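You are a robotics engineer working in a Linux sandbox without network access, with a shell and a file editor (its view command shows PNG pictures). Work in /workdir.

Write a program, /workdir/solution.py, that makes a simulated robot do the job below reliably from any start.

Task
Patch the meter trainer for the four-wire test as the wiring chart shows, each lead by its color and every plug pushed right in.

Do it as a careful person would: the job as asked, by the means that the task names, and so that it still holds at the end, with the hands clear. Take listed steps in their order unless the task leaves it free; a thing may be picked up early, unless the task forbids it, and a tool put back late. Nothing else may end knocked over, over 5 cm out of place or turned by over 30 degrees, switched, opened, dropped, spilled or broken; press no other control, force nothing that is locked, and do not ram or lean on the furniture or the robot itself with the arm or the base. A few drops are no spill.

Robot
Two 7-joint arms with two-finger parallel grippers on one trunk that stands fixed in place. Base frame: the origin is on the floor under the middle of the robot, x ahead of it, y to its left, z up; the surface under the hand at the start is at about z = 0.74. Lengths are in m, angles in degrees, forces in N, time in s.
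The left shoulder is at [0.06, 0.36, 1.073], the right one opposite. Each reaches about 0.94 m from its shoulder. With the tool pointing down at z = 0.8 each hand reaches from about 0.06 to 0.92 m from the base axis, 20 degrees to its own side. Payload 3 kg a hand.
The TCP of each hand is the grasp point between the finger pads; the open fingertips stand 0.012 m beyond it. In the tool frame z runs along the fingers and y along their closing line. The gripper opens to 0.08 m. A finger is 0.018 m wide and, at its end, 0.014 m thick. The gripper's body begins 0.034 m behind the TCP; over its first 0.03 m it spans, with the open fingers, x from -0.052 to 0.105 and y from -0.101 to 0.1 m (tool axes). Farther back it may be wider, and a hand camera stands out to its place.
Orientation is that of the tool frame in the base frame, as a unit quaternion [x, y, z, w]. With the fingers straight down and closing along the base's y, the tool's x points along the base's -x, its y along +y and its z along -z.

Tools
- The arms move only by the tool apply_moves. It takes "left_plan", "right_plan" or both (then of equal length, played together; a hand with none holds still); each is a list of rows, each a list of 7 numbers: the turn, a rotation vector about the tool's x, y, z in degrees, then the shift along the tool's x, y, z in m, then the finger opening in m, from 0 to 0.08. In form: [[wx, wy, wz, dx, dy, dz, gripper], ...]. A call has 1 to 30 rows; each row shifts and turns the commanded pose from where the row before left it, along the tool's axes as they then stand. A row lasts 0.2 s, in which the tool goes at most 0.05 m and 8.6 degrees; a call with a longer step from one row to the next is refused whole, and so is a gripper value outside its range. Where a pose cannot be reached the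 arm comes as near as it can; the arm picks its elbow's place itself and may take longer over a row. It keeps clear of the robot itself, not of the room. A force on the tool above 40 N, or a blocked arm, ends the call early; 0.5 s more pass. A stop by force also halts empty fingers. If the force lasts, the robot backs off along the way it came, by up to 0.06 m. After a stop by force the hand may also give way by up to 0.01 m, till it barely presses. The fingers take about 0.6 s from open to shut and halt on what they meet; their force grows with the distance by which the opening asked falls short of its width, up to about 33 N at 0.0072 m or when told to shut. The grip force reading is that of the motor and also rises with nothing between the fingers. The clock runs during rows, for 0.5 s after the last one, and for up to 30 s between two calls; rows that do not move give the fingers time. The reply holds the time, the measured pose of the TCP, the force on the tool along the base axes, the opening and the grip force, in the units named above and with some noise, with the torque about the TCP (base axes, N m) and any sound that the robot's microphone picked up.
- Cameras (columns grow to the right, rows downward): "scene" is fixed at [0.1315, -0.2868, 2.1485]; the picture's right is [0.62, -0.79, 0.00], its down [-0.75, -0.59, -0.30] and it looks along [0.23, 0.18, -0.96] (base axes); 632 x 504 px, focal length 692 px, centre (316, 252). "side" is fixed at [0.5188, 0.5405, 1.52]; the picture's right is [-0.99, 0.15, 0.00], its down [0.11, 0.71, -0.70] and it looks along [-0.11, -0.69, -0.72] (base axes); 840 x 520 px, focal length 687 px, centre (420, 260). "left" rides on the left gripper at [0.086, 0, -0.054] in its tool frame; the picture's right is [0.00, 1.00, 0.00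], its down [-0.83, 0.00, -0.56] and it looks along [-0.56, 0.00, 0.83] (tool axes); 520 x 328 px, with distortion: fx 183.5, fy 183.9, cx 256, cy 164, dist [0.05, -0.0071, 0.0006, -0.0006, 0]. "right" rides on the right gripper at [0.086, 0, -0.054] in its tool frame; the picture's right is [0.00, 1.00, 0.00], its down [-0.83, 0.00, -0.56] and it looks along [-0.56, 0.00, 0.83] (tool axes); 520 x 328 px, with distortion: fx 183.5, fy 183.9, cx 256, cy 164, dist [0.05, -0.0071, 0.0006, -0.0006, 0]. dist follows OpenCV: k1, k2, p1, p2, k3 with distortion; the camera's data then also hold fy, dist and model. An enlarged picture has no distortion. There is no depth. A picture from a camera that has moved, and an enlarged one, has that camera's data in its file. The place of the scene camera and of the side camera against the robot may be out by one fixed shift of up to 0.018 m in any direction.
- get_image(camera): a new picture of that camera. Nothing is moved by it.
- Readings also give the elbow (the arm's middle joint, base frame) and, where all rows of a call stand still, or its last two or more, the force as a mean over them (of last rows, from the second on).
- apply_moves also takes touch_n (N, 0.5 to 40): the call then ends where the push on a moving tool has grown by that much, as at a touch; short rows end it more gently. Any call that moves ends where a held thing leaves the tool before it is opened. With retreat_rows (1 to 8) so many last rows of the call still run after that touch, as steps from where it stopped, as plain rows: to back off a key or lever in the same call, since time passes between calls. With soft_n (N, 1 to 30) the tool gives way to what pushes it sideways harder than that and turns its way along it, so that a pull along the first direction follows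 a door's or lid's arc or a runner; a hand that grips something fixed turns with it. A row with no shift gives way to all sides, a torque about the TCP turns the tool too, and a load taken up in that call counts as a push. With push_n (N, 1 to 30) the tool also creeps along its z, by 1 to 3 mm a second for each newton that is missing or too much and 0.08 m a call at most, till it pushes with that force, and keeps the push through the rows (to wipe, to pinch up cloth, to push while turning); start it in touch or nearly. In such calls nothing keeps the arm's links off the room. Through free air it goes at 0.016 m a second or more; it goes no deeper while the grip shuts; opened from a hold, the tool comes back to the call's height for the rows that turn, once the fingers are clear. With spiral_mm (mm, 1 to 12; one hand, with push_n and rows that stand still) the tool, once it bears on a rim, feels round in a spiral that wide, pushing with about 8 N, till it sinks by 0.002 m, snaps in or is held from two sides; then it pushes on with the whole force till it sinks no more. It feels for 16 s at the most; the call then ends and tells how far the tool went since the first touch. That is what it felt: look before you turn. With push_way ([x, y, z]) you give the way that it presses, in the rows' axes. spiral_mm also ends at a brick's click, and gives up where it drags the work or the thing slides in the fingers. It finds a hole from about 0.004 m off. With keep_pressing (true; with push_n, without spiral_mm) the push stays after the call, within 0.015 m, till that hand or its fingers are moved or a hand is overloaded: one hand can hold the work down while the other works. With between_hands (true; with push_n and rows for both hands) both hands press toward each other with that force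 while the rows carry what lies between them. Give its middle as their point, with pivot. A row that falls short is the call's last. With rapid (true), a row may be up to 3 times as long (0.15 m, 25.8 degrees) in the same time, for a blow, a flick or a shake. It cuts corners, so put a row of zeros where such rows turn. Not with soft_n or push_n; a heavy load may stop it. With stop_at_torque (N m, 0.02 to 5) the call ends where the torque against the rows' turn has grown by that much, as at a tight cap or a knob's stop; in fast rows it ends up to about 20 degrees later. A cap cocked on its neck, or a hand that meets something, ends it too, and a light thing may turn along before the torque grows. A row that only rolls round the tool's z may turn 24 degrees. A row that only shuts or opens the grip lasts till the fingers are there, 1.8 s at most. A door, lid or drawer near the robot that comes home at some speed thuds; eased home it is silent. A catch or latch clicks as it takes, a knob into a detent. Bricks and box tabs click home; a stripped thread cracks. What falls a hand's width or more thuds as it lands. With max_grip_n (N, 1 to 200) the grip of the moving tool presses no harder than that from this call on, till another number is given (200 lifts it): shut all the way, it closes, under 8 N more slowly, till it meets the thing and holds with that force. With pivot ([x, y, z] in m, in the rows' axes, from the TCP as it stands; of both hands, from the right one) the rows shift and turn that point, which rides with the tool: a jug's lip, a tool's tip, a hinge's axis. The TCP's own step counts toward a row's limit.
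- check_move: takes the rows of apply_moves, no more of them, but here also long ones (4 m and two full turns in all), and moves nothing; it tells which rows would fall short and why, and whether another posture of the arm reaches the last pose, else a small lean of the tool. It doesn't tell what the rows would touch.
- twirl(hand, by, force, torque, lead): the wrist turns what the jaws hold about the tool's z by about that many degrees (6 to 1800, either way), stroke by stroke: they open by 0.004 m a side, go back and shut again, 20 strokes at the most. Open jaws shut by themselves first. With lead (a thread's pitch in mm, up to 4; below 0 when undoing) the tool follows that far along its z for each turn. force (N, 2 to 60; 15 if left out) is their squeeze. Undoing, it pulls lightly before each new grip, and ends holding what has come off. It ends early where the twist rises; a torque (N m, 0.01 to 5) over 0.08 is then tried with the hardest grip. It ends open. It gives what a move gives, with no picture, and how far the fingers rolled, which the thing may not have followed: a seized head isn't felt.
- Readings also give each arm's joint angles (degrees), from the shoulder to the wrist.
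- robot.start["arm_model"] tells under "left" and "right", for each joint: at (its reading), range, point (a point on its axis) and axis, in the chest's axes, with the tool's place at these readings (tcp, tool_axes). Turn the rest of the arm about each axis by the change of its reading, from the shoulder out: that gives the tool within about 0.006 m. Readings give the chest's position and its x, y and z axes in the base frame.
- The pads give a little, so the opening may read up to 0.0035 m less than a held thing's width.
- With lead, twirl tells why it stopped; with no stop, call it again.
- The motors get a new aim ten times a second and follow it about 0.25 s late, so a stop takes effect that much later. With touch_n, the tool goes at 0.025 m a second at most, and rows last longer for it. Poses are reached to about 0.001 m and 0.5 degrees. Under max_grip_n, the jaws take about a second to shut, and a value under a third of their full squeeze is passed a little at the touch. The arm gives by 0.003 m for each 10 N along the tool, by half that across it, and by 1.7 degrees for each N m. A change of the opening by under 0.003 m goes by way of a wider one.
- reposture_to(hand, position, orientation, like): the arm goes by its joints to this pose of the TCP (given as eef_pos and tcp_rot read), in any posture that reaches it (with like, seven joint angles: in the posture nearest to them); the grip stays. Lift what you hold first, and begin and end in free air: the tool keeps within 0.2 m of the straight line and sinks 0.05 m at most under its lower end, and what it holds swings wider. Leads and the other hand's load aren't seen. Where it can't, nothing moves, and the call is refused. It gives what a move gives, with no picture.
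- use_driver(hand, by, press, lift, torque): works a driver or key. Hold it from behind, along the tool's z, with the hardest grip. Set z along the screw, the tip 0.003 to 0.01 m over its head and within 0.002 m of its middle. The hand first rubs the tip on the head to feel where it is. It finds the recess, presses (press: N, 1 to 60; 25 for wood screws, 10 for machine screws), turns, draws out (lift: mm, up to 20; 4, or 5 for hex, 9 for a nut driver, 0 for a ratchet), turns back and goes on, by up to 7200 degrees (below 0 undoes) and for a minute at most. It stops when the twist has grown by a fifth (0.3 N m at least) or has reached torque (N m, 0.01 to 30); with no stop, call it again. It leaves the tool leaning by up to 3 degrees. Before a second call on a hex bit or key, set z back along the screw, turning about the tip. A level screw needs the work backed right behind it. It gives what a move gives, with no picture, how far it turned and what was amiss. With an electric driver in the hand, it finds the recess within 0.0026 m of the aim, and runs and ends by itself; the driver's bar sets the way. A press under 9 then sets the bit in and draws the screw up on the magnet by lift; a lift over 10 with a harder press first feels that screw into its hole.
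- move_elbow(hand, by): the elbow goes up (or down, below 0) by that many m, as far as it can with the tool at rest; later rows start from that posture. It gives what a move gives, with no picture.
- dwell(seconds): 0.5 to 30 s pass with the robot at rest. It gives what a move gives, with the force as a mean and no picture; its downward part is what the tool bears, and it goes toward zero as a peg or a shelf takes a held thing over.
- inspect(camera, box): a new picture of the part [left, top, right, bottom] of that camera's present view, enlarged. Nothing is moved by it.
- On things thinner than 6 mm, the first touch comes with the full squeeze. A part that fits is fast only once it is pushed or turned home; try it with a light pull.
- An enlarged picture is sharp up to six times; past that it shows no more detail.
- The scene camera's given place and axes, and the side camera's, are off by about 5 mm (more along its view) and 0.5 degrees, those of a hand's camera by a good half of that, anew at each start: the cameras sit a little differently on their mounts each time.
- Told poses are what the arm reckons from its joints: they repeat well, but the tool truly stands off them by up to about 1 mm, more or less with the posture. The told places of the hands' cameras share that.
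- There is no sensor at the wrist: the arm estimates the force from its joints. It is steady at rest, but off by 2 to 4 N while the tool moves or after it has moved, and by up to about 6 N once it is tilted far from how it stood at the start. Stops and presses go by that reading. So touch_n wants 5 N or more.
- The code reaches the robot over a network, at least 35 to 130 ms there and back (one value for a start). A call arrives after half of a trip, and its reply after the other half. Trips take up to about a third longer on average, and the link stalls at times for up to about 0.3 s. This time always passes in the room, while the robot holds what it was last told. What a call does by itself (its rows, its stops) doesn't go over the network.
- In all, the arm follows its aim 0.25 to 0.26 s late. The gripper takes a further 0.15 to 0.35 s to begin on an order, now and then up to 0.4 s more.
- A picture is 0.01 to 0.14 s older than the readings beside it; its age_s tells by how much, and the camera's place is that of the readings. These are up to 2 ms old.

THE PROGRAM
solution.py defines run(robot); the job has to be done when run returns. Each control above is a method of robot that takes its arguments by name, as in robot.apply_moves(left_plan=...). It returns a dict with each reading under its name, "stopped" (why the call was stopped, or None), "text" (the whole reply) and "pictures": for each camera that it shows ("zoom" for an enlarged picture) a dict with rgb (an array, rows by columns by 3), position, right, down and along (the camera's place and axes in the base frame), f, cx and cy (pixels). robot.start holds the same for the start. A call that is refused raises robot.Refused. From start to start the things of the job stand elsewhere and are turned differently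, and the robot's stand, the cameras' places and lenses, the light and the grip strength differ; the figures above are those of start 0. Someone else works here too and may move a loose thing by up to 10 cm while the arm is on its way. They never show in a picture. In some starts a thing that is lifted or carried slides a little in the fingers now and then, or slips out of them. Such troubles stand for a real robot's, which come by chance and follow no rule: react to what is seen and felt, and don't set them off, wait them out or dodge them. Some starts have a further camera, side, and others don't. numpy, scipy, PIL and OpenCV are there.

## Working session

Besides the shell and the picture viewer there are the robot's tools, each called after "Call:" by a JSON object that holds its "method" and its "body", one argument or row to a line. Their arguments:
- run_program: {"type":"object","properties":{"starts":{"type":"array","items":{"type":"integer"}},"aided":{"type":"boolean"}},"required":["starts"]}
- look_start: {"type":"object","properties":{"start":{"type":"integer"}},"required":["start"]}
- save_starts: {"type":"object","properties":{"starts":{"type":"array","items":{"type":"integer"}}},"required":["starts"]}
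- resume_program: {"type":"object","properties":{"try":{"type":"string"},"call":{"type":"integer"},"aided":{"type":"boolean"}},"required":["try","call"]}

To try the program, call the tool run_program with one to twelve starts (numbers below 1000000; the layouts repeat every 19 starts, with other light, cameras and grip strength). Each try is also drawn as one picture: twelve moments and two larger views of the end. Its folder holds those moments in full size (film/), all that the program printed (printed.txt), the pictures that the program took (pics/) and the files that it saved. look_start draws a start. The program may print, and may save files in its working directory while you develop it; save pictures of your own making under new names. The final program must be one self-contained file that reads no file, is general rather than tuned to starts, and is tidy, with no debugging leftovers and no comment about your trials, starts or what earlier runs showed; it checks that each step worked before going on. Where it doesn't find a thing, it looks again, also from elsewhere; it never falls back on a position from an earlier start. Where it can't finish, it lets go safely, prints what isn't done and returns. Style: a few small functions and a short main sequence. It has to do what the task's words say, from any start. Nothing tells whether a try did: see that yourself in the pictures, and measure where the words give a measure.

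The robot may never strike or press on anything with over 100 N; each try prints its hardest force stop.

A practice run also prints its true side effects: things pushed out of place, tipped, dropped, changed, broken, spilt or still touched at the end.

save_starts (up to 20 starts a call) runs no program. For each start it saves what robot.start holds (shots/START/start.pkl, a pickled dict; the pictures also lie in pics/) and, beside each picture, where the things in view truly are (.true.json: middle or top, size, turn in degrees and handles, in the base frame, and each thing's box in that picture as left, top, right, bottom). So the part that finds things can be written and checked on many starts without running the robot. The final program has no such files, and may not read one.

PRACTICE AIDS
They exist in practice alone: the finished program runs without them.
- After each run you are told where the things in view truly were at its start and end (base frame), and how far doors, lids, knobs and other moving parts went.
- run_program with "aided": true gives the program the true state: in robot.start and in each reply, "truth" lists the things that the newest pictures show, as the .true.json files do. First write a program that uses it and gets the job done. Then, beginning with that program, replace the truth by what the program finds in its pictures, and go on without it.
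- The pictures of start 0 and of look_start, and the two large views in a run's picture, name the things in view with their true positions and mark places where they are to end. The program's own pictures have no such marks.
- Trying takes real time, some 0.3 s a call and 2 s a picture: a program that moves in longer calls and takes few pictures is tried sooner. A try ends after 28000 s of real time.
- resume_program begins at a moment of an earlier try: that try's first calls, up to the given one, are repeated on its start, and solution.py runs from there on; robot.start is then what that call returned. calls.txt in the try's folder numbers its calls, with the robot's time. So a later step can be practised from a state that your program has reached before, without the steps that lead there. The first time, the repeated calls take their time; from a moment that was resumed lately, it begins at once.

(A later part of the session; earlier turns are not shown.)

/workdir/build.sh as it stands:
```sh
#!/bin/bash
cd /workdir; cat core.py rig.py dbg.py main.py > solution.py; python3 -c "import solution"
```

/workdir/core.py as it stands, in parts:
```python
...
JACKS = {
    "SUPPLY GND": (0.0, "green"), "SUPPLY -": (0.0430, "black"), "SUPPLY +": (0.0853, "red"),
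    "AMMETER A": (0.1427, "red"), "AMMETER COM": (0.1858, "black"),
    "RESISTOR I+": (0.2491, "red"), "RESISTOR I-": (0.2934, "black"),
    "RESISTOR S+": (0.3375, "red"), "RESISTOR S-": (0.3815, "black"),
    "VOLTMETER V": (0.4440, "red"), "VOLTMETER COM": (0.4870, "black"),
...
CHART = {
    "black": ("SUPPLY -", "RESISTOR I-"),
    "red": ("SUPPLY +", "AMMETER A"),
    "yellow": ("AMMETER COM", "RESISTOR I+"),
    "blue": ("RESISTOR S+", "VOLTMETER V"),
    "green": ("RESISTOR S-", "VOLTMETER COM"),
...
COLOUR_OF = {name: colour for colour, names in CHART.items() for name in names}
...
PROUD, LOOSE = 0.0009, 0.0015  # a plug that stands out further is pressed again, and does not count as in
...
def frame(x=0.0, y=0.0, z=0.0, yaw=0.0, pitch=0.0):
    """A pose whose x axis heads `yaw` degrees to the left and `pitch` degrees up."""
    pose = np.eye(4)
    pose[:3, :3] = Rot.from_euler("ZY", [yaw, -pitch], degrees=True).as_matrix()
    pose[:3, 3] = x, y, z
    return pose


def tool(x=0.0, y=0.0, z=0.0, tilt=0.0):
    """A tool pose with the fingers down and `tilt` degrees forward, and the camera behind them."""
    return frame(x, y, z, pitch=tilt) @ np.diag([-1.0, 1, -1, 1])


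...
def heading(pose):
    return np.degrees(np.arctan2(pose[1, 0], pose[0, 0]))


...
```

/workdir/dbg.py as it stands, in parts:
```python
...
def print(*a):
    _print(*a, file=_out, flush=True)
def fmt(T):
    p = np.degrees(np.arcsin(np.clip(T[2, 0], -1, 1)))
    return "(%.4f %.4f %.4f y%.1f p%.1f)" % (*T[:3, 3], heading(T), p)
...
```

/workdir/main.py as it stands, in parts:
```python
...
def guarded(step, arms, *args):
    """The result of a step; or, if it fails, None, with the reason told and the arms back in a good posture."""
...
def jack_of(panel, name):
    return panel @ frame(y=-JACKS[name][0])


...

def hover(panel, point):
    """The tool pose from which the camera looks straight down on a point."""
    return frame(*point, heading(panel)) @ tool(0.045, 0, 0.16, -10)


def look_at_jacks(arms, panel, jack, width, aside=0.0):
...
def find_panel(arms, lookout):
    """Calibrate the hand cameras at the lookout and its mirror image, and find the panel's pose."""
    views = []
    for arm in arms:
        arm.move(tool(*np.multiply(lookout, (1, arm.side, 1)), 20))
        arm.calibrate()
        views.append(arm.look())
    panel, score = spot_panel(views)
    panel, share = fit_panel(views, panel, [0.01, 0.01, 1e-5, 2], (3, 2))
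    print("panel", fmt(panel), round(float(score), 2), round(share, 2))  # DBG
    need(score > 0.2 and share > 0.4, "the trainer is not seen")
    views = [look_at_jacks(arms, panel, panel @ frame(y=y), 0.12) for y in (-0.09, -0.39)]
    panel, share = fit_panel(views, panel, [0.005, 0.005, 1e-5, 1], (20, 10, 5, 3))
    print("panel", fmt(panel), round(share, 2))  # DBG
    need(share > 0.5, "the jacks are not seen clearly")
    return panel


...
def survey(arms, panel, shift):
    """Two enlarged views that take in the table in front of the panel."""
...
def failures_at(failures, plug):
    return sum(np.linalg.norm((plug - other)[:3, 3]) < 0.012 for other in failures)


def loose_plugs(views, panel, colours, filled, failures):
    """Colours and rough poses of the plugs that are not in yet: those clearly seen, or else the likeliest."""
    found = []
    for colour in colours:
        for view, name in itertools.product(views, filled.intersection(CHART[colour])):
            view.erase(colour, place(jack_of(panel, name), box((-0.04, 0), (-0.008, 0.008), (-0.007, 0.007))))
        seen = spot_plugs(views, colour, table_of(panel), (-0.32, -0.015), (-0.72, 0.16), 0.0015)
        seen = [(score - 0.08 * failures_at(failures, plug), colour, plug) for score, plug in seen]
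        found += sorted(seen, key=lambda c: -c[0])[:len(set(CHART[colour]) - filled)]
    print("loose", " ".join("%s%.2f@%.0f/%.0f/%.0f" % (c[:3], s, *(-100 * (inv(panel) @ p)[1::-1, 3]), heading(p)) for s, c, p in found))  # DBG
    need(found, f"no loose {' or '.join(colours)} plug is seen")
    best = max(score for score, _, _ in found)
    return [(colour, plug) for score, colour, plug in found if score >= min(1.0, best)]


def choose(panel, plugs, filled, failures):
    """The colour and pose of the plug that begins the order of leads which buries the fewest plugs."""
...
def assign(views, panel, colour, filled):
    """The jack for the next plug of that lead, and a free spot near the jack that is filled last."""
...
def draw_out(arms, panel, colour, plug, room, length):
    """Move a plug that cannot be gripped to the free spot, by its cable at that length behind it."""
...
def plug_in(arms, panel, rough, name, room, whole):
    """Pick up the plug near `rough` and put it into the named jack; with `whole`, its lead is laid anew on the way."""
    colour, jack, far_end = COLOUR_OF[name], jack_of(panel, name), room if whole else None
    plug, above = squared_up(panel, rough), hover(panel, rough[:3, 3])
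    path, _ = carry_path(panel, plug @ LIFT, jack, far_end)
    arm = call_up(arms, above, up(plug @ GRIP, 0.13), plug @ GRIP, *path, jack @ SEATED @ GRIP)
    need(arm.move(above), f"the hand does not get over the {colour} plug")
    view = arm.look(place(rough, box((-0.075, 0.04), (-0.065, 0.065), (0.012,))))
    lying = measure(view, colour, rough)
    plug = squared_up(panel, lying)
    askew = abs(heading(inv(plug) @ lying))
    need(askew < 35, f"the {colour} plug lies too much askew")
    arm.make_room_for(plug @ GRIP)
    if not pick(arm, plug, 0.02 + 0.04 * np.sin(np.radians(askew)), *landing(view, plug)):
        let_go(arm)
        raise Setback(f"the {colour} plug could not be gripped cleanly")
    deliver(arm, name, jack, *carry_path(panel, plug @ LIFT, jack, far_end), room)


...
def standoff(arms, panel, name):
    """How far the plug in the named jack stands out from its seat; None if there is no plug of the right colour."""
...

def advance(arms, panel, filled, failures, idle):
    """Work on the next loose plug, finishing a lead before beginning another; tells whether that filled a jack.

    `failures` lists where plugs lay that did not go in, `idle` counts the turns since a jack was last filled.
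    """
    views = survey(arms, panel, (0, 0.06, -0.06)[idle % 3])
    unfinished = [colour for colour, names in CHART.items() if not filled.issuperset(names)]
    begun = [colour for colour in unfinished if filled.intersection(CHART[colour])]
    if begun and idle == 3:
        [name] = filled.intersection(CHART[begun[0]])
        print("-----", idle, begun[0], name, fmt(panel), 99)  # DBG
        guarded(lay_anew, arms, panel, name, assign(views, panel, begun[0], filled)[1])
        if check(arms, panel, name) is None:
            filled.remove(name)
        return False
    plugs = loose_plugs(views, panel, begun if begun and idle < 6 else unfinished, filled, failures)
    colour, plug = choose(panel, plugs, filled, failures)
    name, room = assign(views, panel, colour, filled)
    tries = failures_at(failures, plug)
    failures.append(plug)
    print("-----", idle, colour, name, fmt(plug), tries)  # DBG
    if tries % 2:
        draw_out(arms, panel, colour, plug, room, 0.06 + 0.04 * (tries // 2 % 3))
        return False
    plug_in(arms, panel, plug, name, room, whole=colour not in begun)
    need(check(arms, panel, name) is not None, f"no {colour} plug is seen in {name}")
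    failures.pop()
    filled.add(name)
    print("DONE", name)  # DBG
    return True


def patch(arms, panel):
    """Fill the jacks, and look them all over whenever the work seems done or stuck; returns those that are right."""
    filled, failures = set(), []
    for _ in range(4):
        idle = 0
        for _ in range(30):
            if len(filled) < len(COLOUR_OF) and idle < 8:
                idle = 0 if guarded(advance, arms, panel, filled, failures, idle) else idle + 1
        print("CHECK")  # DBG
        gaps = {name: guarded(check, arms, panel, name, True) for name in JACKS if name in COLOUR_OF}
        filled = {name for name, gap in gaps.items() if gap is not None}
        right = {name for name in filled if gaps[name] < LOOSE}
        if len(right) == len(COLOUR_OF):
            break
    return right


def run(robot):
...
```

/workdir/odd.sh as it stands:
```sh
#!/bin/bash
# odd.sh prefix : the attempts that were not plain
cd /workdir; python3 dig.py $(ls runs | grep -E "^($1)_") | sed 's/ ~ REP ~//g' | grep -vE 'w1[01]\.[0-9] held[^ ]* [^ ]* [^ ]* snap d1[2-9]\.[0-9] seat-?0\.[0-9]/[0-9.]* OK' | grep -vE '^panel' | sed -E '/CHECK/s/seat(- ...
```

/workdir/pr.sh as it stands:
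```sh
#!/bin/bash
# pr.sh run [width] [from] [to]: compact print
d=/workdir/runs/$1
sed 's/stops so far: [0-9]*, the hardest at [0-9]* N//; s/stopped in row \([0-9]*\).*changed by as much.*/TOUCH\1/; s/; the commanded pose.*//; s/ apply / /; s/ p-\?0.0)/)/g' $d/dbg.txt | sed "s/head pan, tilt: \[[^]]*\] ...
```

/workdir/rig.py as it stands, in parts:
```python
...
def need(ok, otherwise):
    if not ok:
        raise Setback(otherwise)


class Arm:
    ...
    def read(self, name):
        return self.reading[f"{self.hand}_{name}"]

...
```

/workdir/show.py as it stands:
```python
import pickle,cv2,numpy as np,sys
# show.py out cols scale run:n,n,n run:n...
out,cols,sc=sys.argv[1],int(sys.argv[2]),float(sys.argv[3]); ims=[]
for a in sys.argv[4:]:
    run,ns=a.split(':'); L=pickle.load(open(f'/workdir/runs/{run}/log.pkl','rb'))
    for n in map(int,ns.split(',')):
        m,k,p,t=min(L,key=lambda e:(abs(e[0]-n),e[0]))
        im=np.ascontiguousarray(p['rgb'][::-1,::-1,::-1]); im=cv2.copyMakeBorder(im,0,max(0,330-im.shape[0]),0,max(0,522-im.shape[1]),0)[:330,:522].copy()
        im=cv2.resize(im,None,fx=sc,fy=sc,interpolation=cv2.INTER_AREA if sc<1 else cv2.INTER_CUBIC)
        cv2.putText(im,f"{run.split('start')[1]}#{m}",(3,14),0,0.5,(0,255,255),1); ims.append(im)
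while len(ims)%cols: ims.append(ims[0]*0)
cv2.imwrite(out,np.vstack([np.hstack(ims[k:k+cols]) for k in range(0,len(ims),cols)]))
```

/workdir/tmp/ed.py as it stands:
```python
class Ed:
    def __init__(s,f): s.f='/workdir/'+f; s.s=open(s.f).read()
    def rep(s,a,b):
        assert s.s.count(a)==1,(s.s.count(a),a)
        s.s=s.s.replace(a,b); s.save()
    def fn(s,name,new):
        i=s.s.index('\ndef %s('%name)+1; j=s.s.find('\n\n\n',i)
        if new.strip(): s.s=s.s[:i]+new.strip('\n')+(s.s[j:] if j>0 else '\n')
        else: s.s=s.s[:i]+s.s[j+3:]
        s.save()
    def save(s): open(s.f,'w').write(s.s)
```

```bash
cd /workdir && ./pr.sh 035_start105 150 253 283 | grep -v "^depth"; grep -E "check:" runs/035_start109/dbg.txt | cut -c1-260; python3 show.py tmp/a.png 3 1 035_start105:254,258,265,270,283,284
```

```text
   #253 t394 r [0.5863, -0.2484, 1.0469] F[-1.4, 0.7, 0.7] w0.022  
loose yel1.09@10/10/60
----- 2 yellow AMMETER COM (0.6172 0.0177 0.7460 y59.7) 2
   #257 t397 r [0.6612, 0.0171, 0.9063] F[-0.8, 0.2, 0.1] w0.022  
plug yellow (0.6181 0.0187 0.7464 y65.2 p-0.4) 0.65 ([0.617, 0.019, 0.748], 63.0, 81)
landing [5/11]
   #259 t401 r [0.6099, 0.0177, 0.8039] F[-2.0, -1.3, 3.4] w0.0  
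   #260 t404 r [0.6129, 0.0146, 0.772] F[-2.0, -1.3, 3.2] w0.0 {'touch_n': 10} 
   #261 t405 r [0.6129, 0.0146, 0.772] F[-1.5, -2.0, 3.1] w0.0319  
   #262 t406 r [0.6136, 0.0133, 0.7598] F[0.5, -0.2, 3.3] w0.0319 {'touch_n': 8} 
   #263 t408 r [0.6134, 0.0135, 0.7597] F[-0.2, -1.2, 1.5] w0.0114  
   #264 t412 r [0.6637, -0.0649, 0.776] F[-0.2, -0.3, 2.2] w0.0114  
held (0.0002 0.0001 0.0019 y0.6 p7.5) 0.23 prior (0.6701 -0.0650 0.7619 y0.0 p-0.3) ([0.673, -0.065, 0.764], -1.0, 82) jack (0.0000 0.0004 0.0006 y0.0
   #266 t414 r [0.6772, -0.0633, 0.7934] F[-0.5, -2.0, 1.9] w0.0114 {'touch_n': 12} 
   #267 t415 r [0.6882, -0.0636, 0.7946] F[-2.5, -1.2, 2.8] w0.0114 {'touch_n': 22} TOUCH6
   #268 t430 r [0.6894, -0.0648, 0.7953] F[-0.8, 0.5, 2.4] w0.0114 {'push_n': 25, 'spiral_mm': 4} the right tool went since the first touch: [0.0013, 
   #269 t431 r [0.6634, -0.0648, 0.7769] F[0.2, -2.0, 0.8] w0.0114  
held (0.0000 -0.0002 0.0028 y0.2 p1.7) 0.31 prior (0.6700 -0.0654 0.7628 y-0.1 p-0.5) ([0.673, -0.065, 0.766], 0.0, 85) jack (0.0000 0.0002 0.0000 y0.
   #271 t433 r [0.6774, -0.0637, 0.7929] F[-1.5, -0.5, 1.3] w0.0114 {'touch_n': 12} 
   #272 t435 r [0.6905, -0.0636, 0.7924] F[-1.8, -0.3, 3.1] w0.0114 {'touch_n': 22} TOUCH6
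   #273 t445 r [0.6909, -0.0626, 0.7925] F[2.2, -2.1, 0.0] w0.0114 {'push_n': 25, 'spiral_mm': 4} the right tool went since the first touch: [0.0004, 
   #274 t446 r [0.6628, -0.0647, 0.7759] F[2.4, 0.2, 0.4] w0.0114  
   #275 t448 r [0.6539, -0.0597, 0.8007] F[-0.4, -0.6, 0.9] w0.0114  
   #276 t450 r [0.6341, -0.061, 0.7614] F[0.1, -0.3, 2.1] w0.0114 {'touch_n': 8} 
   #277 t456 r [0.6341, -0.0612, 0.7613] F[-0.5, -2.3, 2.4] w0.0224  
   #278 t457 r [0.6134, -0.0606, 0.7955] F[0.7, 0.2, 1.1] w0.0224  
   #279 t458 r [0.6136, -0.0598, 0.9192] F[2.5, 1.5, -0.9] w0.022  
Setback: the yellow plug does not go into AMMETER COM.
   #280 t460 r [0.6003, -0.0748, 0.9338] F[4.6, 7.7, -9.0] w0.0209   | stopped in row 4 (right hand): the force on the tool passed its limit at 46 N (
   #281 t462 repos r [0.5955, -0.1013, 0.933] F[-2.1, -2.6, 2.2] w0.0224 {'hand': 'right', 'position': [0.45, -0.3, 1.0], 'orientation': [0, 1, 0, 0],
   #282 t463 r [0.5864, -0.1833, 1.0448] F[-1.0, 1.7, 0.2] w0.0224  
----- 3 yellow RESISTOR I+ (0.7177 0.1212 0.7795 y-0.3) 99
relay
   #18 check: right hand would fall short: row 8 (row 8: the arm is stretched; short by 0.019 m and 1.0 degrees; another posture of the arm reaches the last pose)
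   #21 check: right hand would fall short: row 8 (row 8: the arm is stretched; short by 0.02 m and 1.0 degrees; another posture of the arm reaches the last pose)
   #69 check: left hand would fall short: row 1 (row 1: the arm is stretched; short by 0.033 m and 2.0 degrees; another posture of the arm reaches the last pose)
   #72 check: left hand would fall short: row 1 (row 1: the arm is stretched; short by 0.013 m and 0.0 degrees; another posture of the arm reaches the last pose)
   #74 check: right hand would fall short: row 8 (row 8: the arm is stretched; short by 0.007 m and 0.0 degrees; another posture of the arm reaches the last pose)
   #77 check: right hand would fall short: row 8 (row 8: the arm is stretched; short by 0.006 m and 0.0 degrees; another posture of the arm reaches the last pose)
   #173 check: right hand would fall short: row 1 (row 1: the arm is stretched; short by 0.028 m and 2.0 degrees; another posture of the arm reaches the last pose)
   #176 check: right hand would fall short: row 1 (row 1: the arm is stretched; short by 0.013 m and 0.0 degrees; another posture of the arm reaches the last pose)
   #182 check: right hand would fall short: row 1 (row 1: the arm is stretched; short by 0.018 m and 1.0 degrees; another posture of the arm reaches the last pose)
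   #185 check: right hand would fall short: row 1 (row 1: the arm is stretched; short by 0.008 m and 0.0 degrees; another posture of the arm reaches the last pose)
   #314 check: left hand would fall short: row 1 (row 1: the arm is stretched; short by 0.009 m and 0.0 degrees; no clear posture reaches the last pose from here; it does with the tool turned by [0.0, -30.0, 0.0] degrees about the base axes)
   #317 check: left hand would fall short: row 1 (row 1: the arm is stretched; short by 0.006 m and 0.0 degrees; no clear posture reaches the last pose from here; it does with the tool turned by [0.0, -30.0, 0.0] degrees about the base axes)
```

View /workdir/tmp/a.png

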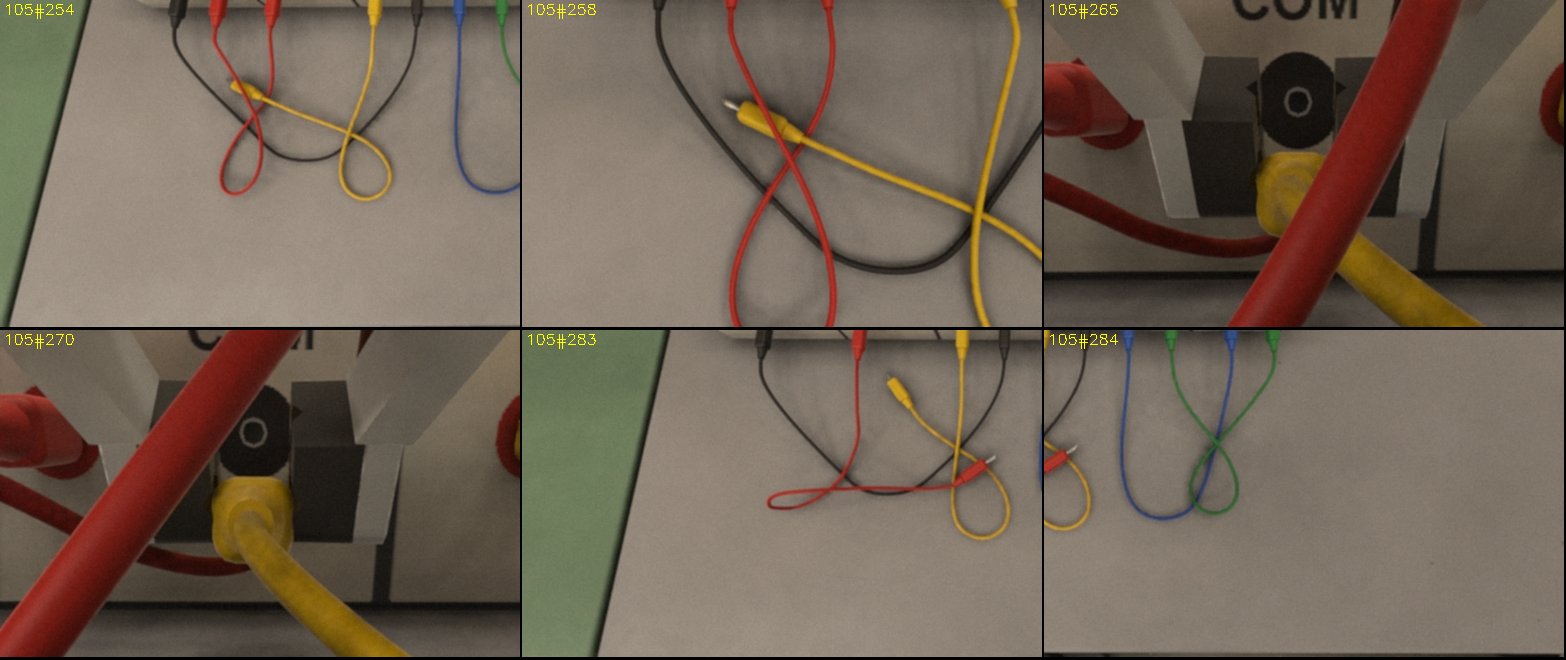

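```bash
cd /workdir && PYTHONPATH=tmp python3 - <<'E'
from ed import Ed
m=Ed('main.py')
m.fn('hover','''
def hover(panel, point):
    """The tool pose from which the camera looks down on a point; a far point is looked at from a little short of it."""
    return frame(*point, heading(panel)) @ tool(np.interp(point[0], (0.62, 0.7), (0.045, 0.005)), 0, 0.16, -10)
''')
m.fn('check','''
def check(arms, panel, name, filled, last=False):
    """Press the plug in the named jack home if need be, and note its standoff in `filled`, or strike the jack from it.

    The gap behind a black plug hardly shows against a black ring, so the last check presses such a plug in any case.
    """
    out = standoff(arms, panel, name)
    for doubt in (last and COLOUR_OF[name] == "black", False):
        if out is not None and (out > PROUD or doubt):
            guarded(press_home, arms, jack_of(panel, name), max(out, 0))
            out = standoff(arms, panel, name)
    if out is None:
        filled.pop(name, None)
    else:
        filled[name] = out
''')
m.rep('''        for view, name in itertools.product(views, filled.intersection(CHART[colour])):''','''        for view, name in itertools.product(views, filled.keys() & CHART[colour]):''')
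m.rep('''[:len(set(CHART[colour]) - filled)]''','''[:len(CHART[colour] - filled.keys())]''')
m.fn('advance','''
def advance(arms, panel, filled, failures, idle):
    """Work on the next loose plug, finishing a lead before beginning another; tells whether that filled a jack.

    `failures` lists where plugs lay that did not go in, `idle` counts the turns since a jack was last filled.
    """
    views = survey(arms, panel, (0, 0.06, -0.06)[idle % 3])
    unfinished = [colour for colour, names in CHART.items() if names - filled.keys()]
    begun = [colour for colour in unfinished if filled.keys() & CHART[colour]]
    if begun and idle == 3:
        [name] = filled.keys() & CHART[begun[0]]
        print("-----", idle, begun[0], name, fmt(panel), 99)  # DBG
        guarded(lay_anew, arms, panel, name, assign(views, panel, begun[0], filled)[1])
        check(arms, panel, name, filled)
        return False
    plugs = loose_plugs(views, panel, begun if begun and idle < 6 else unfinished, filled, failures)
    colour, plug = choose(panel, plugs, filled, failures)
    name, room = assign(views, panel, colour, filled)
    tries = failures_at(failures, plug)
    failures.append(plug)
    print("-----", idle, colour, name, fmt(plug), tries)  # DBG
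    if tries % 2:
        draw_out(arms, panel, colour, plug, room, 0.06 + 0.04 * (tries // 2 % 3))
        return False
    plug_in(arms, panel, plug, name, room, whole=colour not in begun)
    check(arms, panel, name, filled)
    need(name in filled, f"no {colour} plug is seen in {name}")
    failures.pop()
    print("DONE", name)  # DBG
    return True
''')
m.fn('patch','''
def patch(arms, panel):
    """Fill the jacks, and look them all over whenever the work seems done or stuck; returns those that are right."""
    filled, failures = {}, []
    for _ in range(4):
        idle = 0
        for _ in range(30):
            if len(filled) < len(COLOUR_OF) and idle < 8:
                idle = 0 if guarded(advance, arms, panel, filled, failures, idle) else idle + 1
        print("CHECK")  # DBG
        for name in sorted(COLOUR_OF, key=JACKS.get):
            guarded(check, arms, panel, name, filled, True)
        right = {name for name, out in filled.items() if out < LOOSE}
        if len(right) == len(COLOUR_OF):
            break
    return right
''')
E
./build.sh; cat core.py rig.py main.py | grep -v '# DBG' | awk 'length>120{print FNR": "length": "$0}'; python3 -c "
print(('a','b')-{'a':1}.keys(), {'a':1}.keys()&('a','b'))"; ./pr.sh 035_start102 140 364 386 | grep -v "^depth"; ./pr.sh 035_start105 170 321 345 | grep seat | cut -c1-150
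```

```text
{'b'} {'a'}
   #364 t516 l [0.6351, 0.0815, 1.0455] F[-0.7, -1.2, -0.7] w0.022  
----- 3 blue VOLTMETER V (0.7652 0.2708 0.7795 y0.1) 99
relay
   #367 t519 l [0.4505, 0.5497, 0.9995] F[0.4, -0.6, 0.7] w0.022  
   #369 t522 r [0.7272, -0.1756, 0.8246] F[-2.6, -2.1, -0.7] w0.022  
   #370 t524 r [0.7444, -0.1731, 0.7922] F[0.3, 0.9, -1.7] w0.022 {'touch_n': 8} 
   #371 t526 r [0.7439, -0.1712, 0.7924] F[-2.8, 3.7, 1.6] w0.0109  
   #372 t527 r [0.7092, -0.1754, 0.792] F[1.4, 0.0, -2.3] w0.0109  heard: pop
   #373 t534 r [0.7087, -0.161, 1.2253] F[3.0, 8.4, -33.7] w0.0109  
   #374 t535 r [0.6978, -0.1597, 1.2466] F[-3.4, 0.1, 0.5] w0.0  heard: thud |  | stopped in row 2 (right hand): the force on the tool passe
   #375 t545 r [0.6671, -0.1036, 1.0027] F[0.0, 1.8, -0.7] w0.0 {'touch_n': 8} 
   #376 t547 r [0.6663, -0.1037, 1.0029] F[-2.2, 0.5, -0.8] w0.022  
   #377 t548 r [0.647, -0.1036, 1.0379] F[-1.5, -1.0, -1.6] w0.022  
Setback: the blue plug was lost or held up on its way.
   #378 t550 r [0.4505, -0.2989, 1.0002] F[-0.5, 1.4, 0.3] w0.022  
   #379 t551 repos r [0.45, -0.2999, 1.0003] F[-1.9, -0.5, 0.5] w0.022 {'hand': 'right', 'position': [0.45, -0.3, 1.0], 'orientation': [0, 1
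   #381 t553 r [0.7296, -0.1725, 0.9391] F[-1.3, 0.5, -2.2] w0.022  
seat VOLTMETER V (-0.0124 0.0000 -0.0000 y-0.1) 0.05 ref (-0.0131 0.0025 -0.0000 y-0.0) ([0.749, -0.065, 0.78], 0.0, 91)
   #384 t555 r [0.7315, -0.1446, 0.939] F[-1.6, 0.9, -0.7] w0.022  
seat VOLTMETER V (-0.0000 0.0000 0.0000 y0.0) 0.0 ref (-0.0128 0.0025 -0.0000 y-0.0) ([0.749, -0.065, 0.78], 0.0, 91)
   #386 t558 r [0.6344, 0.0222, 1.0455] F[-0.3, -0.3, -0.4] w0.022  
loose blu0.70@34/2/10 blu0.70@40/7/110
----- 4 blue VOLTMETER V (0.7496 -0.0718 0.7460 y10.1) 3
seat AMMETER COM (-0.0003 -0.0000 0.0000 y-0.4 p0.2) 0.65 ref (-0.0137 0.0005 0.0000 y0.0) ([0.702, -0.064, 0.78], 164.0, 90)
seat SUPPLY - (-0.0004 -0.0006 -0.0000 y-0.0) 0.5 ref (-0.0154 0.0006 -0.0000 y0.0) ([0.702, 0.078, 0.78], 0.0, 91)
seat SUPPLY - (-0.0002 -0.0000 -0.0000 y-0.0) 0.6 ref (-0.0144 -0.0006 -0.0000 y0.0) ([0.702, 0.078, 0.78], 0.0, 91)
seat SUPPLY + (0.0026 -0.0000 0.0000 y0.2) 0.06 ref (-0.0143 -0.0000 -0.0000 y0.0) ([0.7, -0.021, 0.78], -1.0, 90)
seat SUPPLY + (0.0026 -0.0001 0.0000 y0.1) 0.07 ref (-0.0146 0.0006 -0.0000 y0.0) ([0.7, -0.021, 0.78], -1.0, 90)
seat AMMETER A (-0.0018 -0.0003 0.0000 y-0.0 p0.1) 0.69 ref (-0.0139 -0.0006 -0.0000 y0.0) ([0.7, -0.021, 0.78], -1.0, 90)
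```

Call:
{"method": "run_program", "body": {
  "starts": [102,109,128,140],
  "aided": true
}}

```text
start 102: the program ran to its end; ended at 449 s after 309 calls; force stops 0; side effects: none; picture: runs/036_start102/film.png
truly, at the start (base frame, m): black patch lead middle [0.569, 0.17, 0.742]; black banana plug middle [0.696, 0.185, 0.746], turned -97.0 degrees; black banana plug middle [0.689, 0.126, 0.746], turned -97.0 degrees; red patch lead middle [0.545, -0.159, 0.742]; red banana plug middle [0.652, -0.09, 0.746], turned -71.0 degrees; red banana plug middle [0.672, -0.147, 0.746], turned -71.0 degrees; yellow patch lead middle [0.563, 0.299, 0.742]; yellow banana plug middle [0.686, 0.331, 0.746], turned -89.0 degrees; yellow banana plug middle [0.687, 0.271, 0.746], turned -89.0 degrees; blue patch lead middle [0.51, -0.277, 0.742]; blue banana plug middle [0.6, -0.188, 0.746], turned -59.0 degrees; blue banana plug middle [0.631, -0.239, 0.746], turned -59.0 degrees; green patch lead middle [0.562, 0.025, 0.742]; green banana plug middle [0.69, 0.023, 0.746], turned -104.0 degrees; green banana plug middle [0.675, -0.035, 0.746], turned -104.0 degrees
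truly, at the end (base frame, m): black patch lead middle [0.655, 0.102, 0.768]; black banana plug middle [0.752, -0.021, 0.78], turned -89.0 degrees; black banana plug middle [0.752, 0.228, 0.78], turned 3.0 degrees; red patch lead middle [0.63, 0.154, 0.76]; red banana plug middle [0.752, 0.186, 0.78], turned -90.0 degrees; red banana plug middle [0.752, 0.129, 0.78], turned -90.0 degrees; yellow patch lead middle [0.633, 0.068, 0.759]; yellow banana plug middle [0.752, 0.086, 0.78], turned -90.0 degrees; yellow banana plug middle [0.752, 0.023, 0.78], turned -90.0 degrees; blue patch lead middle [0.645, -0.122, 0.759]; blue banana plug middle [0.752, -0.171, 0.78], turned -160.0 degrees; blue banana plug middle [0.752, -0.065, 0.78], turned -90.0 degrees; green patch lead middle [0.633, -0.149, 0.757]; green banana plug middle [0.752, -0.109, 0.78], turned -90.0 degrees; green banana plug middle [0.752, -0.214, 0.78], turned -90.0 degrees

start 109: the program ran to its end; ended at 452 s after 311 calls; force stops 0; side effects: none; picture: runs/036_start109/film.png
truly, at the start (base frame, m): black patch lead middle [0.521, 0.114, 0.742]; black banana plug middle [0.647, 0.099, 0.746], turned -110.0 degrees; black banana plug middle [0.626, 0.043, 0.746], turned -110.0 degrees; red patch lead middle [0.504, -0.168, 0.742]; red banana plug middle [0.603, -0.087, 0.746], turned -64.0 degrees; red banana plug middle [0.629, -0.141, 0.746], turned -64.0 degrees; yellow patch lead middle [0.54, 0.202, 0.742]; yellow banana plug middle [0.665, 0.228, 0.746], turned -92.0 degrees; yellow banana plug middle [0.663, 0.168, 0.746], turned -92.0 degrees; blue patch lead middle [0.577, -0.272, 0.742]; blue banana plug middle [0.698, -0.232, 0.746], turned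 -85.0 degrees; blue banana plug middle [0.703, -0.292, 0.746], turned -85.0 degrees; green patch lead middle [0.587, -0.037, 0.742]; green banana plug middle [0.697, 0.028, 0.746], turned -73.0 degrees; green banana plug middle [0.714, -0.03, 0.746], turned -73.0 degrees
truly, at the end (base frame, m): black patch lead middle [0.648, 0.052, 0.754]; black banana plug middle [0.752, 0.178, 0.78], turned -90.0 degrees; black banana plug middle [0.752, -0.071, 0.78], turned -90.0 degrees; red patch lead middle [0.632, 0.111, 0.757]; red banana plug middle [0.752, 0.136, 0.78], turned -90.0 degrees; red banana plug middle [0.752, 0.079, 0.78], turned -90.0 degrees; yellow patch lead middle [0.637, 0.003, 0.761]; yellow banana plug middle [0.752, -0.027, 0.78], turned -90.0 degrees; yellow banana plug middle [0.752, 0.036, 0.78], turned -53.0 degrees; blue patch lead middle [0.633, -0.175, 0.756]; blue banana plug middle [0.752, -0.115, 0.78], turned -90.0 degrees; blue banana plug middle [0.752, -0.221, 0.78], turned -90.0 degrees; green patch lead middle [0.633, -0.204, 0.757]; green banana plug middle [0.752, -0.159, 0.78], turned -90.0 degrees; green banana plug middle [0.752, -0.264, 0.78], turned -90.0 degrees

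start 128: the program ran to its end; ended at 494 s after 337 calls; force stops 0; side effects: none; picture: runs/036_start128/film.png
truly, at the start (base frame, m): black patch lead middle [0.521, 0.114, 0.742]; black banana plug middle [0.647, 0.099, 0.746], turned -110.0 degrees; black banana plug middle [0.626, 0.043, 0.746], turned -110.0 degrees; red patch lead middle [0.504, -0.168, 0.742]; red banana plug middle [0.603, -0.087, 0.746], turned -64.0 degrees; red banana plug middle [0.629, -0.141, 0.746], turned -64.0 degrees; yellow patch lead middle [0.54, 0.202, 0.742]; yellow banana plug middle [0.665, 0.228, 0.746], turned -92.0 degrees; yellow banana plug middle [0.663, 0.168, 0.746], turned -92.0 degrees; blue patch lead middle [0.577, -0.272, 0.742]; blue banana plug middle [0.698, -0.232, 0.746], turned -85.0 degrees; blue banana plug middle [0.703, -0.292, 0.746], turned -85.0 degrees; green patch lead middle [0.587, -0.037, 0.742]; green banana plug middle [0.697, 0.028, 0.746], turned -73.0 degrees; green banana plug middle [0.714, -0.03, 0.746], turned -73.0 degrees
truly, at the end (base frame, m): black patch lead middle [0.654, 0.057, 0.765]; black banana plug middle [0.752, -0.071, 0.78], turned -90.0 degrees; black banana plug middle [0.752, 0.178, 0.78], turned -90.0 degrees; red patch lead middle [0.631, 0.113, 0.758]; red banana plug middle [0.752, 0.136, 0.78], turned -90.0 degrees; red banana plug middle [0.752, 0.079, 0.78], turned -90.0 degrees; yellow patch lead middle [0.634, 0.024, 0.758]; yellow banana plug middle [0.752, 0.036, 0.78], turned -90.0 degrees; yellow banana plug middle [0.752, -0.027, 0.78], turned -90.0 degrees; blue patch lead middle [0.633, -0.174, 0.756]; blue banana plug middle [0.752, -0.115, 0.78], turned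 -90.0 degrees; blue banana plug middle [0.752, -0.221, 0.78], turned -90.0 degrees; green patch lead middle [0.633, -0.203, 0.757]; green banana plug middle [0.752, -0.159, 0.78], turned -90.0 degrees; green banana plug middle [0.752, -0.264, 0.78], turned -90.0 degrees

start 140: the program ran to its end; ended at 455 s after 319 calls; force stops 0; side effects: none; picture: runs/036_start140/film.png
truly, at the start (base frame, m): black patch lead middle [0.569, 0.17, 0.742]; black banana plug middle [0.696, 0.185, 0.746], turned -97.0 degrees; black banana plug middle [0.689, 0.126, 0.746], turned -97.0 degrees; red patch lead middle [0.545, -0.159, 0.742]; red banana plug middle [0.652, -0.09, 0.746], turned -71.0 degrees; red banana plug middle [0.672, -0.147, 0.746], turned -71.0 degrees; yellow patch lead middle [0.563, 0.299, 0.742]; yellow banana plug middle [0.686, 0.331, 0.746], turned -89.0 degrees; yellow banana plug middle [0.687, 0.271, 0.746], turned -89.0 degrees; blue patch lead middle [0.51, -0.277, 0.742]; blue banana plug middle [0.6, -0.188, 0.746], turned -59.0 degrees; blue banana plug middle [0.631, -0.239, 0.746], turned -59.0 degrees; green patch lead middle [0.562, 0.025, 0.742]; green banana plug middle [0.69, 0.023, 0.746], turned -104.0 degrees; green banana plug middle [0.675, -0.035, 0.746], turned -104.0 degrees
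truly, at the end (base frame, m): black patch lead middle [0.647, 0.102, 0.756]; black banana plug middle [0.752, 0.228, 0.78], turned -90.0 degrees; black banana plug middle [0.752, -0.021, 0.78], turned -90.0 degrees; red patch lead middle [0.631, 0.163, 0.758]; red banana plug middle [0.752, 0.186, 0.78], turned -90.0 degrees; red banana plug middle [0.752, 0.129, 0.78], turned -90.0 degrees; yellow patch lead middle [0.633, 0.068, 0.757]; yellow banana plug middle [0.752, 0.086, 0.78], turned -90.0 degrees; yellow banana plug middle [0.752, 0.023, 0.78], turned -90.0 degrees; blue patch lead middle [0.645, -0.12, 0.759]; blue banana plug middle [0.752, -0.171, 0.78], turned 128.0 degrees; blue banana plug middle [0.752, -0.065, 0.78], turned -90.0 degrees; green patch lead middle [0.634, -0.145, 0.758]; green banana plug middle [0.752, -0.109, 0.78], turned -90.0 degrees; green banana plug middle [0.752, -0.214, 0.78], turned -90.0 degrees
```

```bash
cd /workdir && ./odd.sh 036 | sed 's/ w1[01]\.[0-9] T22//g; s/could not be gripped cleanly/NOGRIP/; s/<the [a-z]* plug /</' | cut -c1-190; grep -h "^panel" runs/036*/dbg.txt | awk 'NR%2==0'; grep -h "^seat" runs/036*/dbg.txt | awk '{print $9}' | sort | head -5 | tr '\n' ' '
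```

```text
== 036_start102
#39 bla - (0) y50.1 fit0.8 L0/0 w14.0 held[-0.8 -0.0 p5.0]0.44 w10.9 snap d12.8 seat-0.5/0.48 OK
#61 red + (0) y20.1 <neither arm reaches.> REP
#235 yel I+ (0) y10.1 fit0.77 L10/6 w10.9 held[1.4 -0.5 p-2.0]0.5 snap d11.2 seat0.5/0.65 OK
#254 CHECK 0.5 0.3 0.2 0.4 -0.0 0.5 0.6 0.7 0.6 -0.0 0.6 -0.0
END 10
== 036_start109
#64 red + (0) y30.3 <neither arm reaches.> REP
#256 CHECK 0.0 0.1 0.2 0.2 0.4 0.4 0.4 0.3 0.7 0.3 0.7 0.2
END 10
== 036_start128
#65 red + (0) y19.9 <neither arm reaches.> REP
#124 blu V (0) y-0.1 fit0.77 L0/0 w11.2 held[1.7 -1.0 p1.8]0.77 snap d14.1 seat0.9/0.73 seat0.8/0.7 OK
#159 blu S+ (0) y-0.1 fit0.79 L0/0 w11.2 held[1.2 -0.5 p-1.1]0.83 snap d14.1 seat1.0/0.73 seat0.6/0.72 OK
#215 gre COM (0) y-10.1 fit0.8 L-10/11 w11.2 held[2.5 0.2 p0.4]0.83 T22 d2.6 snap d16.5 seat-0.3/0.74 OK
#282 CHECK 0.4 0.3 0.4 0.4 0.5 -0.0 0.3 -0.0 0.6 -0.0 0.8 -0.2
END 10
== 036_start140
#60 red + (0) y19.8 <neither arm reaches.> REP
#209 yel COM (0) y-0.2 fit0.77 L0/0 w11.0 held[1.5 1.2 p2.5]0.73 snap d14.0 seat1.3/0.57 seat0.5/0.64 OK
#264 CHECK 0.4 0.5 0.6 0.6 0.5 0.6 0.3 0.4 0.4 -0.1 0.5 0.0
END 10
panel (0.7653 0.2707 0.7795 y0.1 p0.0) 0.65
panel (0.7651 0.2215 0.7795 y0.3 p0.0) 0.75
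panel (0.7656 0.2218 0.7795 y-0.1 p0.0) 0.61
panel (0.7669 0.2737 0.7795 y-0.2 p0.0) 0.66
0.48 0.5 0.54 0.54 0.54 
```

```bash
cd /workdir && for r in runs/028* runs/030* runs/035* runs/036*; do echo -n "${r:5}:$(grep -h '^panel' $r/dbg.txt | awk '{printf "%s/", $NF} END {print $2}')  "; done; echo; python3 show.py tmp/a.png 2 1 035_start109:9,13 036_start128:9,13
```

```text
028_start117:0.88/0.75/(0.6655  028_start121:0.91/0.75/(0.7652  028_start127:0.84/0.86/(0.6169  028_start141:0.79/0.67/(0.6657  028_start144:0.87/0.78/(0.7149  028_start147:0.81/0.85/(0.7653  028_start156:0.76/0.77/(0.7166  028_start157:0.9/0.71/(0.6671  030_start114:0.86/0.85/(0.5667  030_start115:0.85/0.8/(0.6143  030_start120:0.92/0.84/(0.5652  030_start126:0.81/0.8/(0.5663  030_start146:0.76/0.72/(0.6164  030_start150:0.94/0.94/(0.6155  035_start100:0.95/0.84/(0.6649  035_start102:0.87/0.69/(0.7652  035_start103:0.96/0.86/(0.6644  035_start104:0.88/0.85/(0.7148  035_start105:0.78/0.6/(0.7177  035_start106:0.94/0.8/(0.7154  035_start109:0.89/0.8/(0.7656  035_start110:0.74/0.76/(0.6642  035_start111:0.66/0.76/(0.6654  035_start113:0.99/0.83/(0.7165  035_start116:0.72/0.65/(0.6648  035_start118:0.96/0.83/(0.7151  036_start102:0.88/0.65/(0.7653  036_start109:0.84/0.75/(0.7651  036_start128:0.86/0.61/(0.7656  036_start140:0.8/0.66/(0.7669  
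```

View /workdir/tmp/a.png

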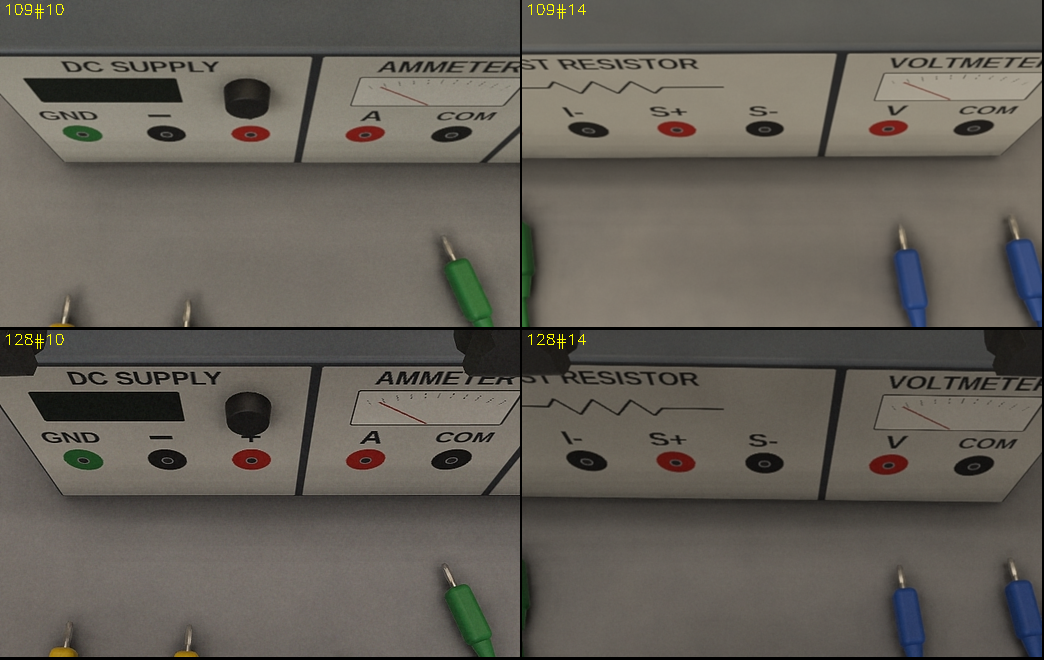

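```bash
cd /workdir && PYTHONPATH=tmp python3 - <<'E'
from ed import Ed
m=Ed('main.py')
m.rep('need(score > 0.2 and share > 0.4, "the trainer is not seen")','need(score > 0.4 and share > 0.3, "the trainer is not seen")')
m.rep('need(share > 0.5, "the jacks are not seen clearly")','need(share > 0.3, "the jacks are not seen clearly")')
E
cat > final.sh <<'E'
#!/bin/bash
cd /workdir; cat core.py rig.py main.py | grep -v '# DBG' > solution.py; python3 -c "import solution"
E
chmod +x final.sh; ./final.sh; wc -l solution.py; grep -n "open(\|print(\|SPY\|truth\|pickle" solution.py; python3 - <<'E'
import ast,builtins
src=open('/workdir/solution.py').read(); t=ast.parse(src)
loads={n.id for n in ast.walk(t) if isinstance(n,ast.Name) and isinstance(n.ctx,ast.Load)}|{n.attr for n in ast.walk(t) if isinstance(n,ast.Attribute)}
defs={n.name for n in ast.walk(t) if isinstance(n,(ast.FunctionDef,ast.ClassDef))}
stores={n.id for n in ast.walk(t) if isinstance(n,ast.Name) and isinstance(n.ctx,ast.Store)}
args={a.arg for n in ast.walk(t) if isinstance(n,ast.arguments) for a in n.args+n.kwonlyargs+([n.vararg] if n.vararg else [])+([n.kwarg] if n.kwarg else [])}
imps={(a.asname or a.name) for n in ast.walk(t) if isinstance(n,(ast.Import,ast.ImportFrom)) for a in n.names}
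print('unused',(defs|stores|imps|args)-loads)
names={n.id for n in ast.walk(t) if isinstance(n,ast.Name)}
print('undefined',names-defs-stores-args-imps-set(dir(builtins)))
print(len(defs),'defs; longest',sorted([(n.end_lineno-n.lineno+1,n.name) for n in ast.walk(t) if isinstance(n,ast.FunctionDef)])[-6:])
E
sed -n 1,40p solution.py; sed -n '/^def push_in/,/^def insert/p' solution.py; tail -42 solution.py
```

```text
919 solution.py
481:        print(f"Setback: {reason}.")
919:        print(f"Not done: no {COLOUR_OF[name]} plug is right in {name}.")
unused {'__init__', '_', 'run'}
undefined {'reason'}
97 defs; longest [(18, 'draw_out'), (19, 'fit_outlines'), (20, 'spot_plugs'), (22, 'fit_panel'), (23, 'choose'), (26, 'advance')]
"""Patch the meter trainer for the four-wire test, plug by plug, guided by the hand cameras."""
import functools
import itertools
from contextlib import suppress

import cv2
import numpy as np
from numpy.linalg import inv
from scipy.optimize import least_squares
from scipy.spatial.transform import Rotation as Rot

# The panel's jacks from left to right: distance from the first one, and the ring's colour.
JACKS = {
    "SUPPLY GND": (0.0, "green"), "SUPPLY -": (0.0430, "black"), "SUPPLY +": (0.0853, "red"),
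    "AMMETER A": (0.1427, "red"), "AMMETER COM": (0.1858, "black"),
    "RESISTOR I+": (0.2491, "red"), "RESISTOR I-": (0.2934, "black"),
    "RESISTOR S+": (0.3375, "red"), "RESISTOR S-": (0.3815, "black"),
    "VOLTMETER V": (0.4440, "red"), "VOLTMETER COM": (0.4870, "black"),
}
CHART = {
    "black": ("SUPPLY -", "RESISTOR I-"),
    "red": ("SUPPLY +", "AMMETER A"),
    "yellow": ("AMMETER COM", "RESISTOR I+"),
    "blue": ("RESISTOR S+", "VOLTMETER V"),
    "green": ("RESISTOR S-", "VOLTMETER COM"),
}
COLOUR_OF = {name: colour for colour, names in CHART.items() for name in names}

TABLE_Z, JACK_HEIGHT, RING_RADIUS, RIM_RADIUS = 0.74, 0.0395, 0.0095, 0.0025
PLUG_HALF, PLUG_FRONT, PLUG_REAR, PIN_TIP = 0.006, 0.013, -0.017, 0.027  # from the plug's middle; x is along its pin
HANG = 0.425  # from this height on, a lead held by one plug hangs free
PROUD, LOOSE = 0.0009, 0.0015  # a plug that stands out further is pressed again, and does not count as in
TILT = 30  # of the fingers on a plug, which keeps the hand off the panel
HANDS = {"left": 1, "right": -1}
LOOKOUTS = (0.43, 0.22, 0.97), (0.5, 0.18, 1.0), (0.38, 0.3, 1.02)


# ---------------------------------------------------------------- geometry

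def frame(x=0.0, y=0.0, z=0.0, yaw=0.0, pitch=0.0):
def push_in(arm, jack, hold):
    """Push the held plug in, feeling for the hole if need be; tells whether it snapped home or got all but that far."""
    if press(arm, jack @ PAST_SEAT, hold):
        return True
    arm.play([[0] * 7] * 2, push_n=25, spiral_mm=4, push_way=hold[0, :3].tolist())
    plug = arm.pose @ inv(hold)
    if "snap" not in arm.reading["text"]:
        return (inv(jack @ SEATED) @ plug)[0, 3] > -0.003
    press(arm, plug @ frame(0.006), hold)
    return True


def insert(arm, name, jack):
    colour, plug = choose(panel, plugs, filled, failures)
    name, room = assign(views, panel, colour, filled)
    tries = failures_at(failures, plug)
    failures.append(plug)
    if tries % 2:
        draw_out(arms, panel, colour, plug, room, 0.06 + 0.04 * (tries // 2 % 3))
        return False
    plug_in(arms, panel, plug, name, room, whole=colour not in begun)
    check(arms, panel, name, filled)
    need(name in filled, f"no {colour} plug is seen in {name}")
    failures.pop()
    return True


def patch(arms, panel):
    """Fill the jacks, and look them all over whenever the work seems done or stuck; returns those that are right."""
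    filled, failures = {}, []
    for _ in range(4):
        idle = 0
        for _ in range(30):
            if len(filled) < len(COLOUR_OF) and idle < 8:
                idle = 0 if guarded(advance, arms, panel, filled, failures, idle) else idle + 1
        for name in sorted(COLOUR_OF, key=JACKS.get):
            guarded(check, arms, panel, name, filled, True)
        right = {name for name, out in filled.items() if out < LOOSE}
        if len(right) == len(COLOUR_OF):
            break
    return right


def run(robot):
    arms = [Arm(robot, hand) for hand in HANDS]
    right = set()
    for lookout in LOOKOUTS:
        panel = guarded(find_panel, arms, lookout)
        if panel is not None:
            right = patch(arms, panel)
            break
    for arm in arms:
        arm.park()
    for name in sorted(set(COLOUR_OF) - right):
        print(f"Not done: no {COLOUR_OF[name]} plug is right in {name}.")
```

```bash
cd /workdir && PYTHONPATH=tmp python3 - <<'E'
from ed import Ed
m=Ed('main.py')
m.rep('for name in sorted(COLOUR_OF, key=JACKS.get):','for name in COLOUR_OF:')
c=Ed('core.py')
c.rep('''CHART = {''','''# The wiring chart of the four-wire test: each lead's two jacks.
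CHART = {''')
E
./final.sh; cp solution.py tmp/final_v8.py; md5sum solution.py; python3 -c "
s=[1900+19*37*i+l for i,l in enumerate(range(19))]; print(s,[x%19 for x in s])"
```

```text
25f7683a83bbfae8e006e9eefa844745  solution.py
[1900, 2604, 3308, 4012, 4716, 5420, 6124, 6828, 7532, 8236, 8940, 9644, 10348, 11052, 11756, 12460, 13164, 13868, 14572] [0, 1, 2, 3, 4, 5, 6, 7, 8, 9, 10, 11, 12, 13, 14, 15, 16, 17, 18]
```

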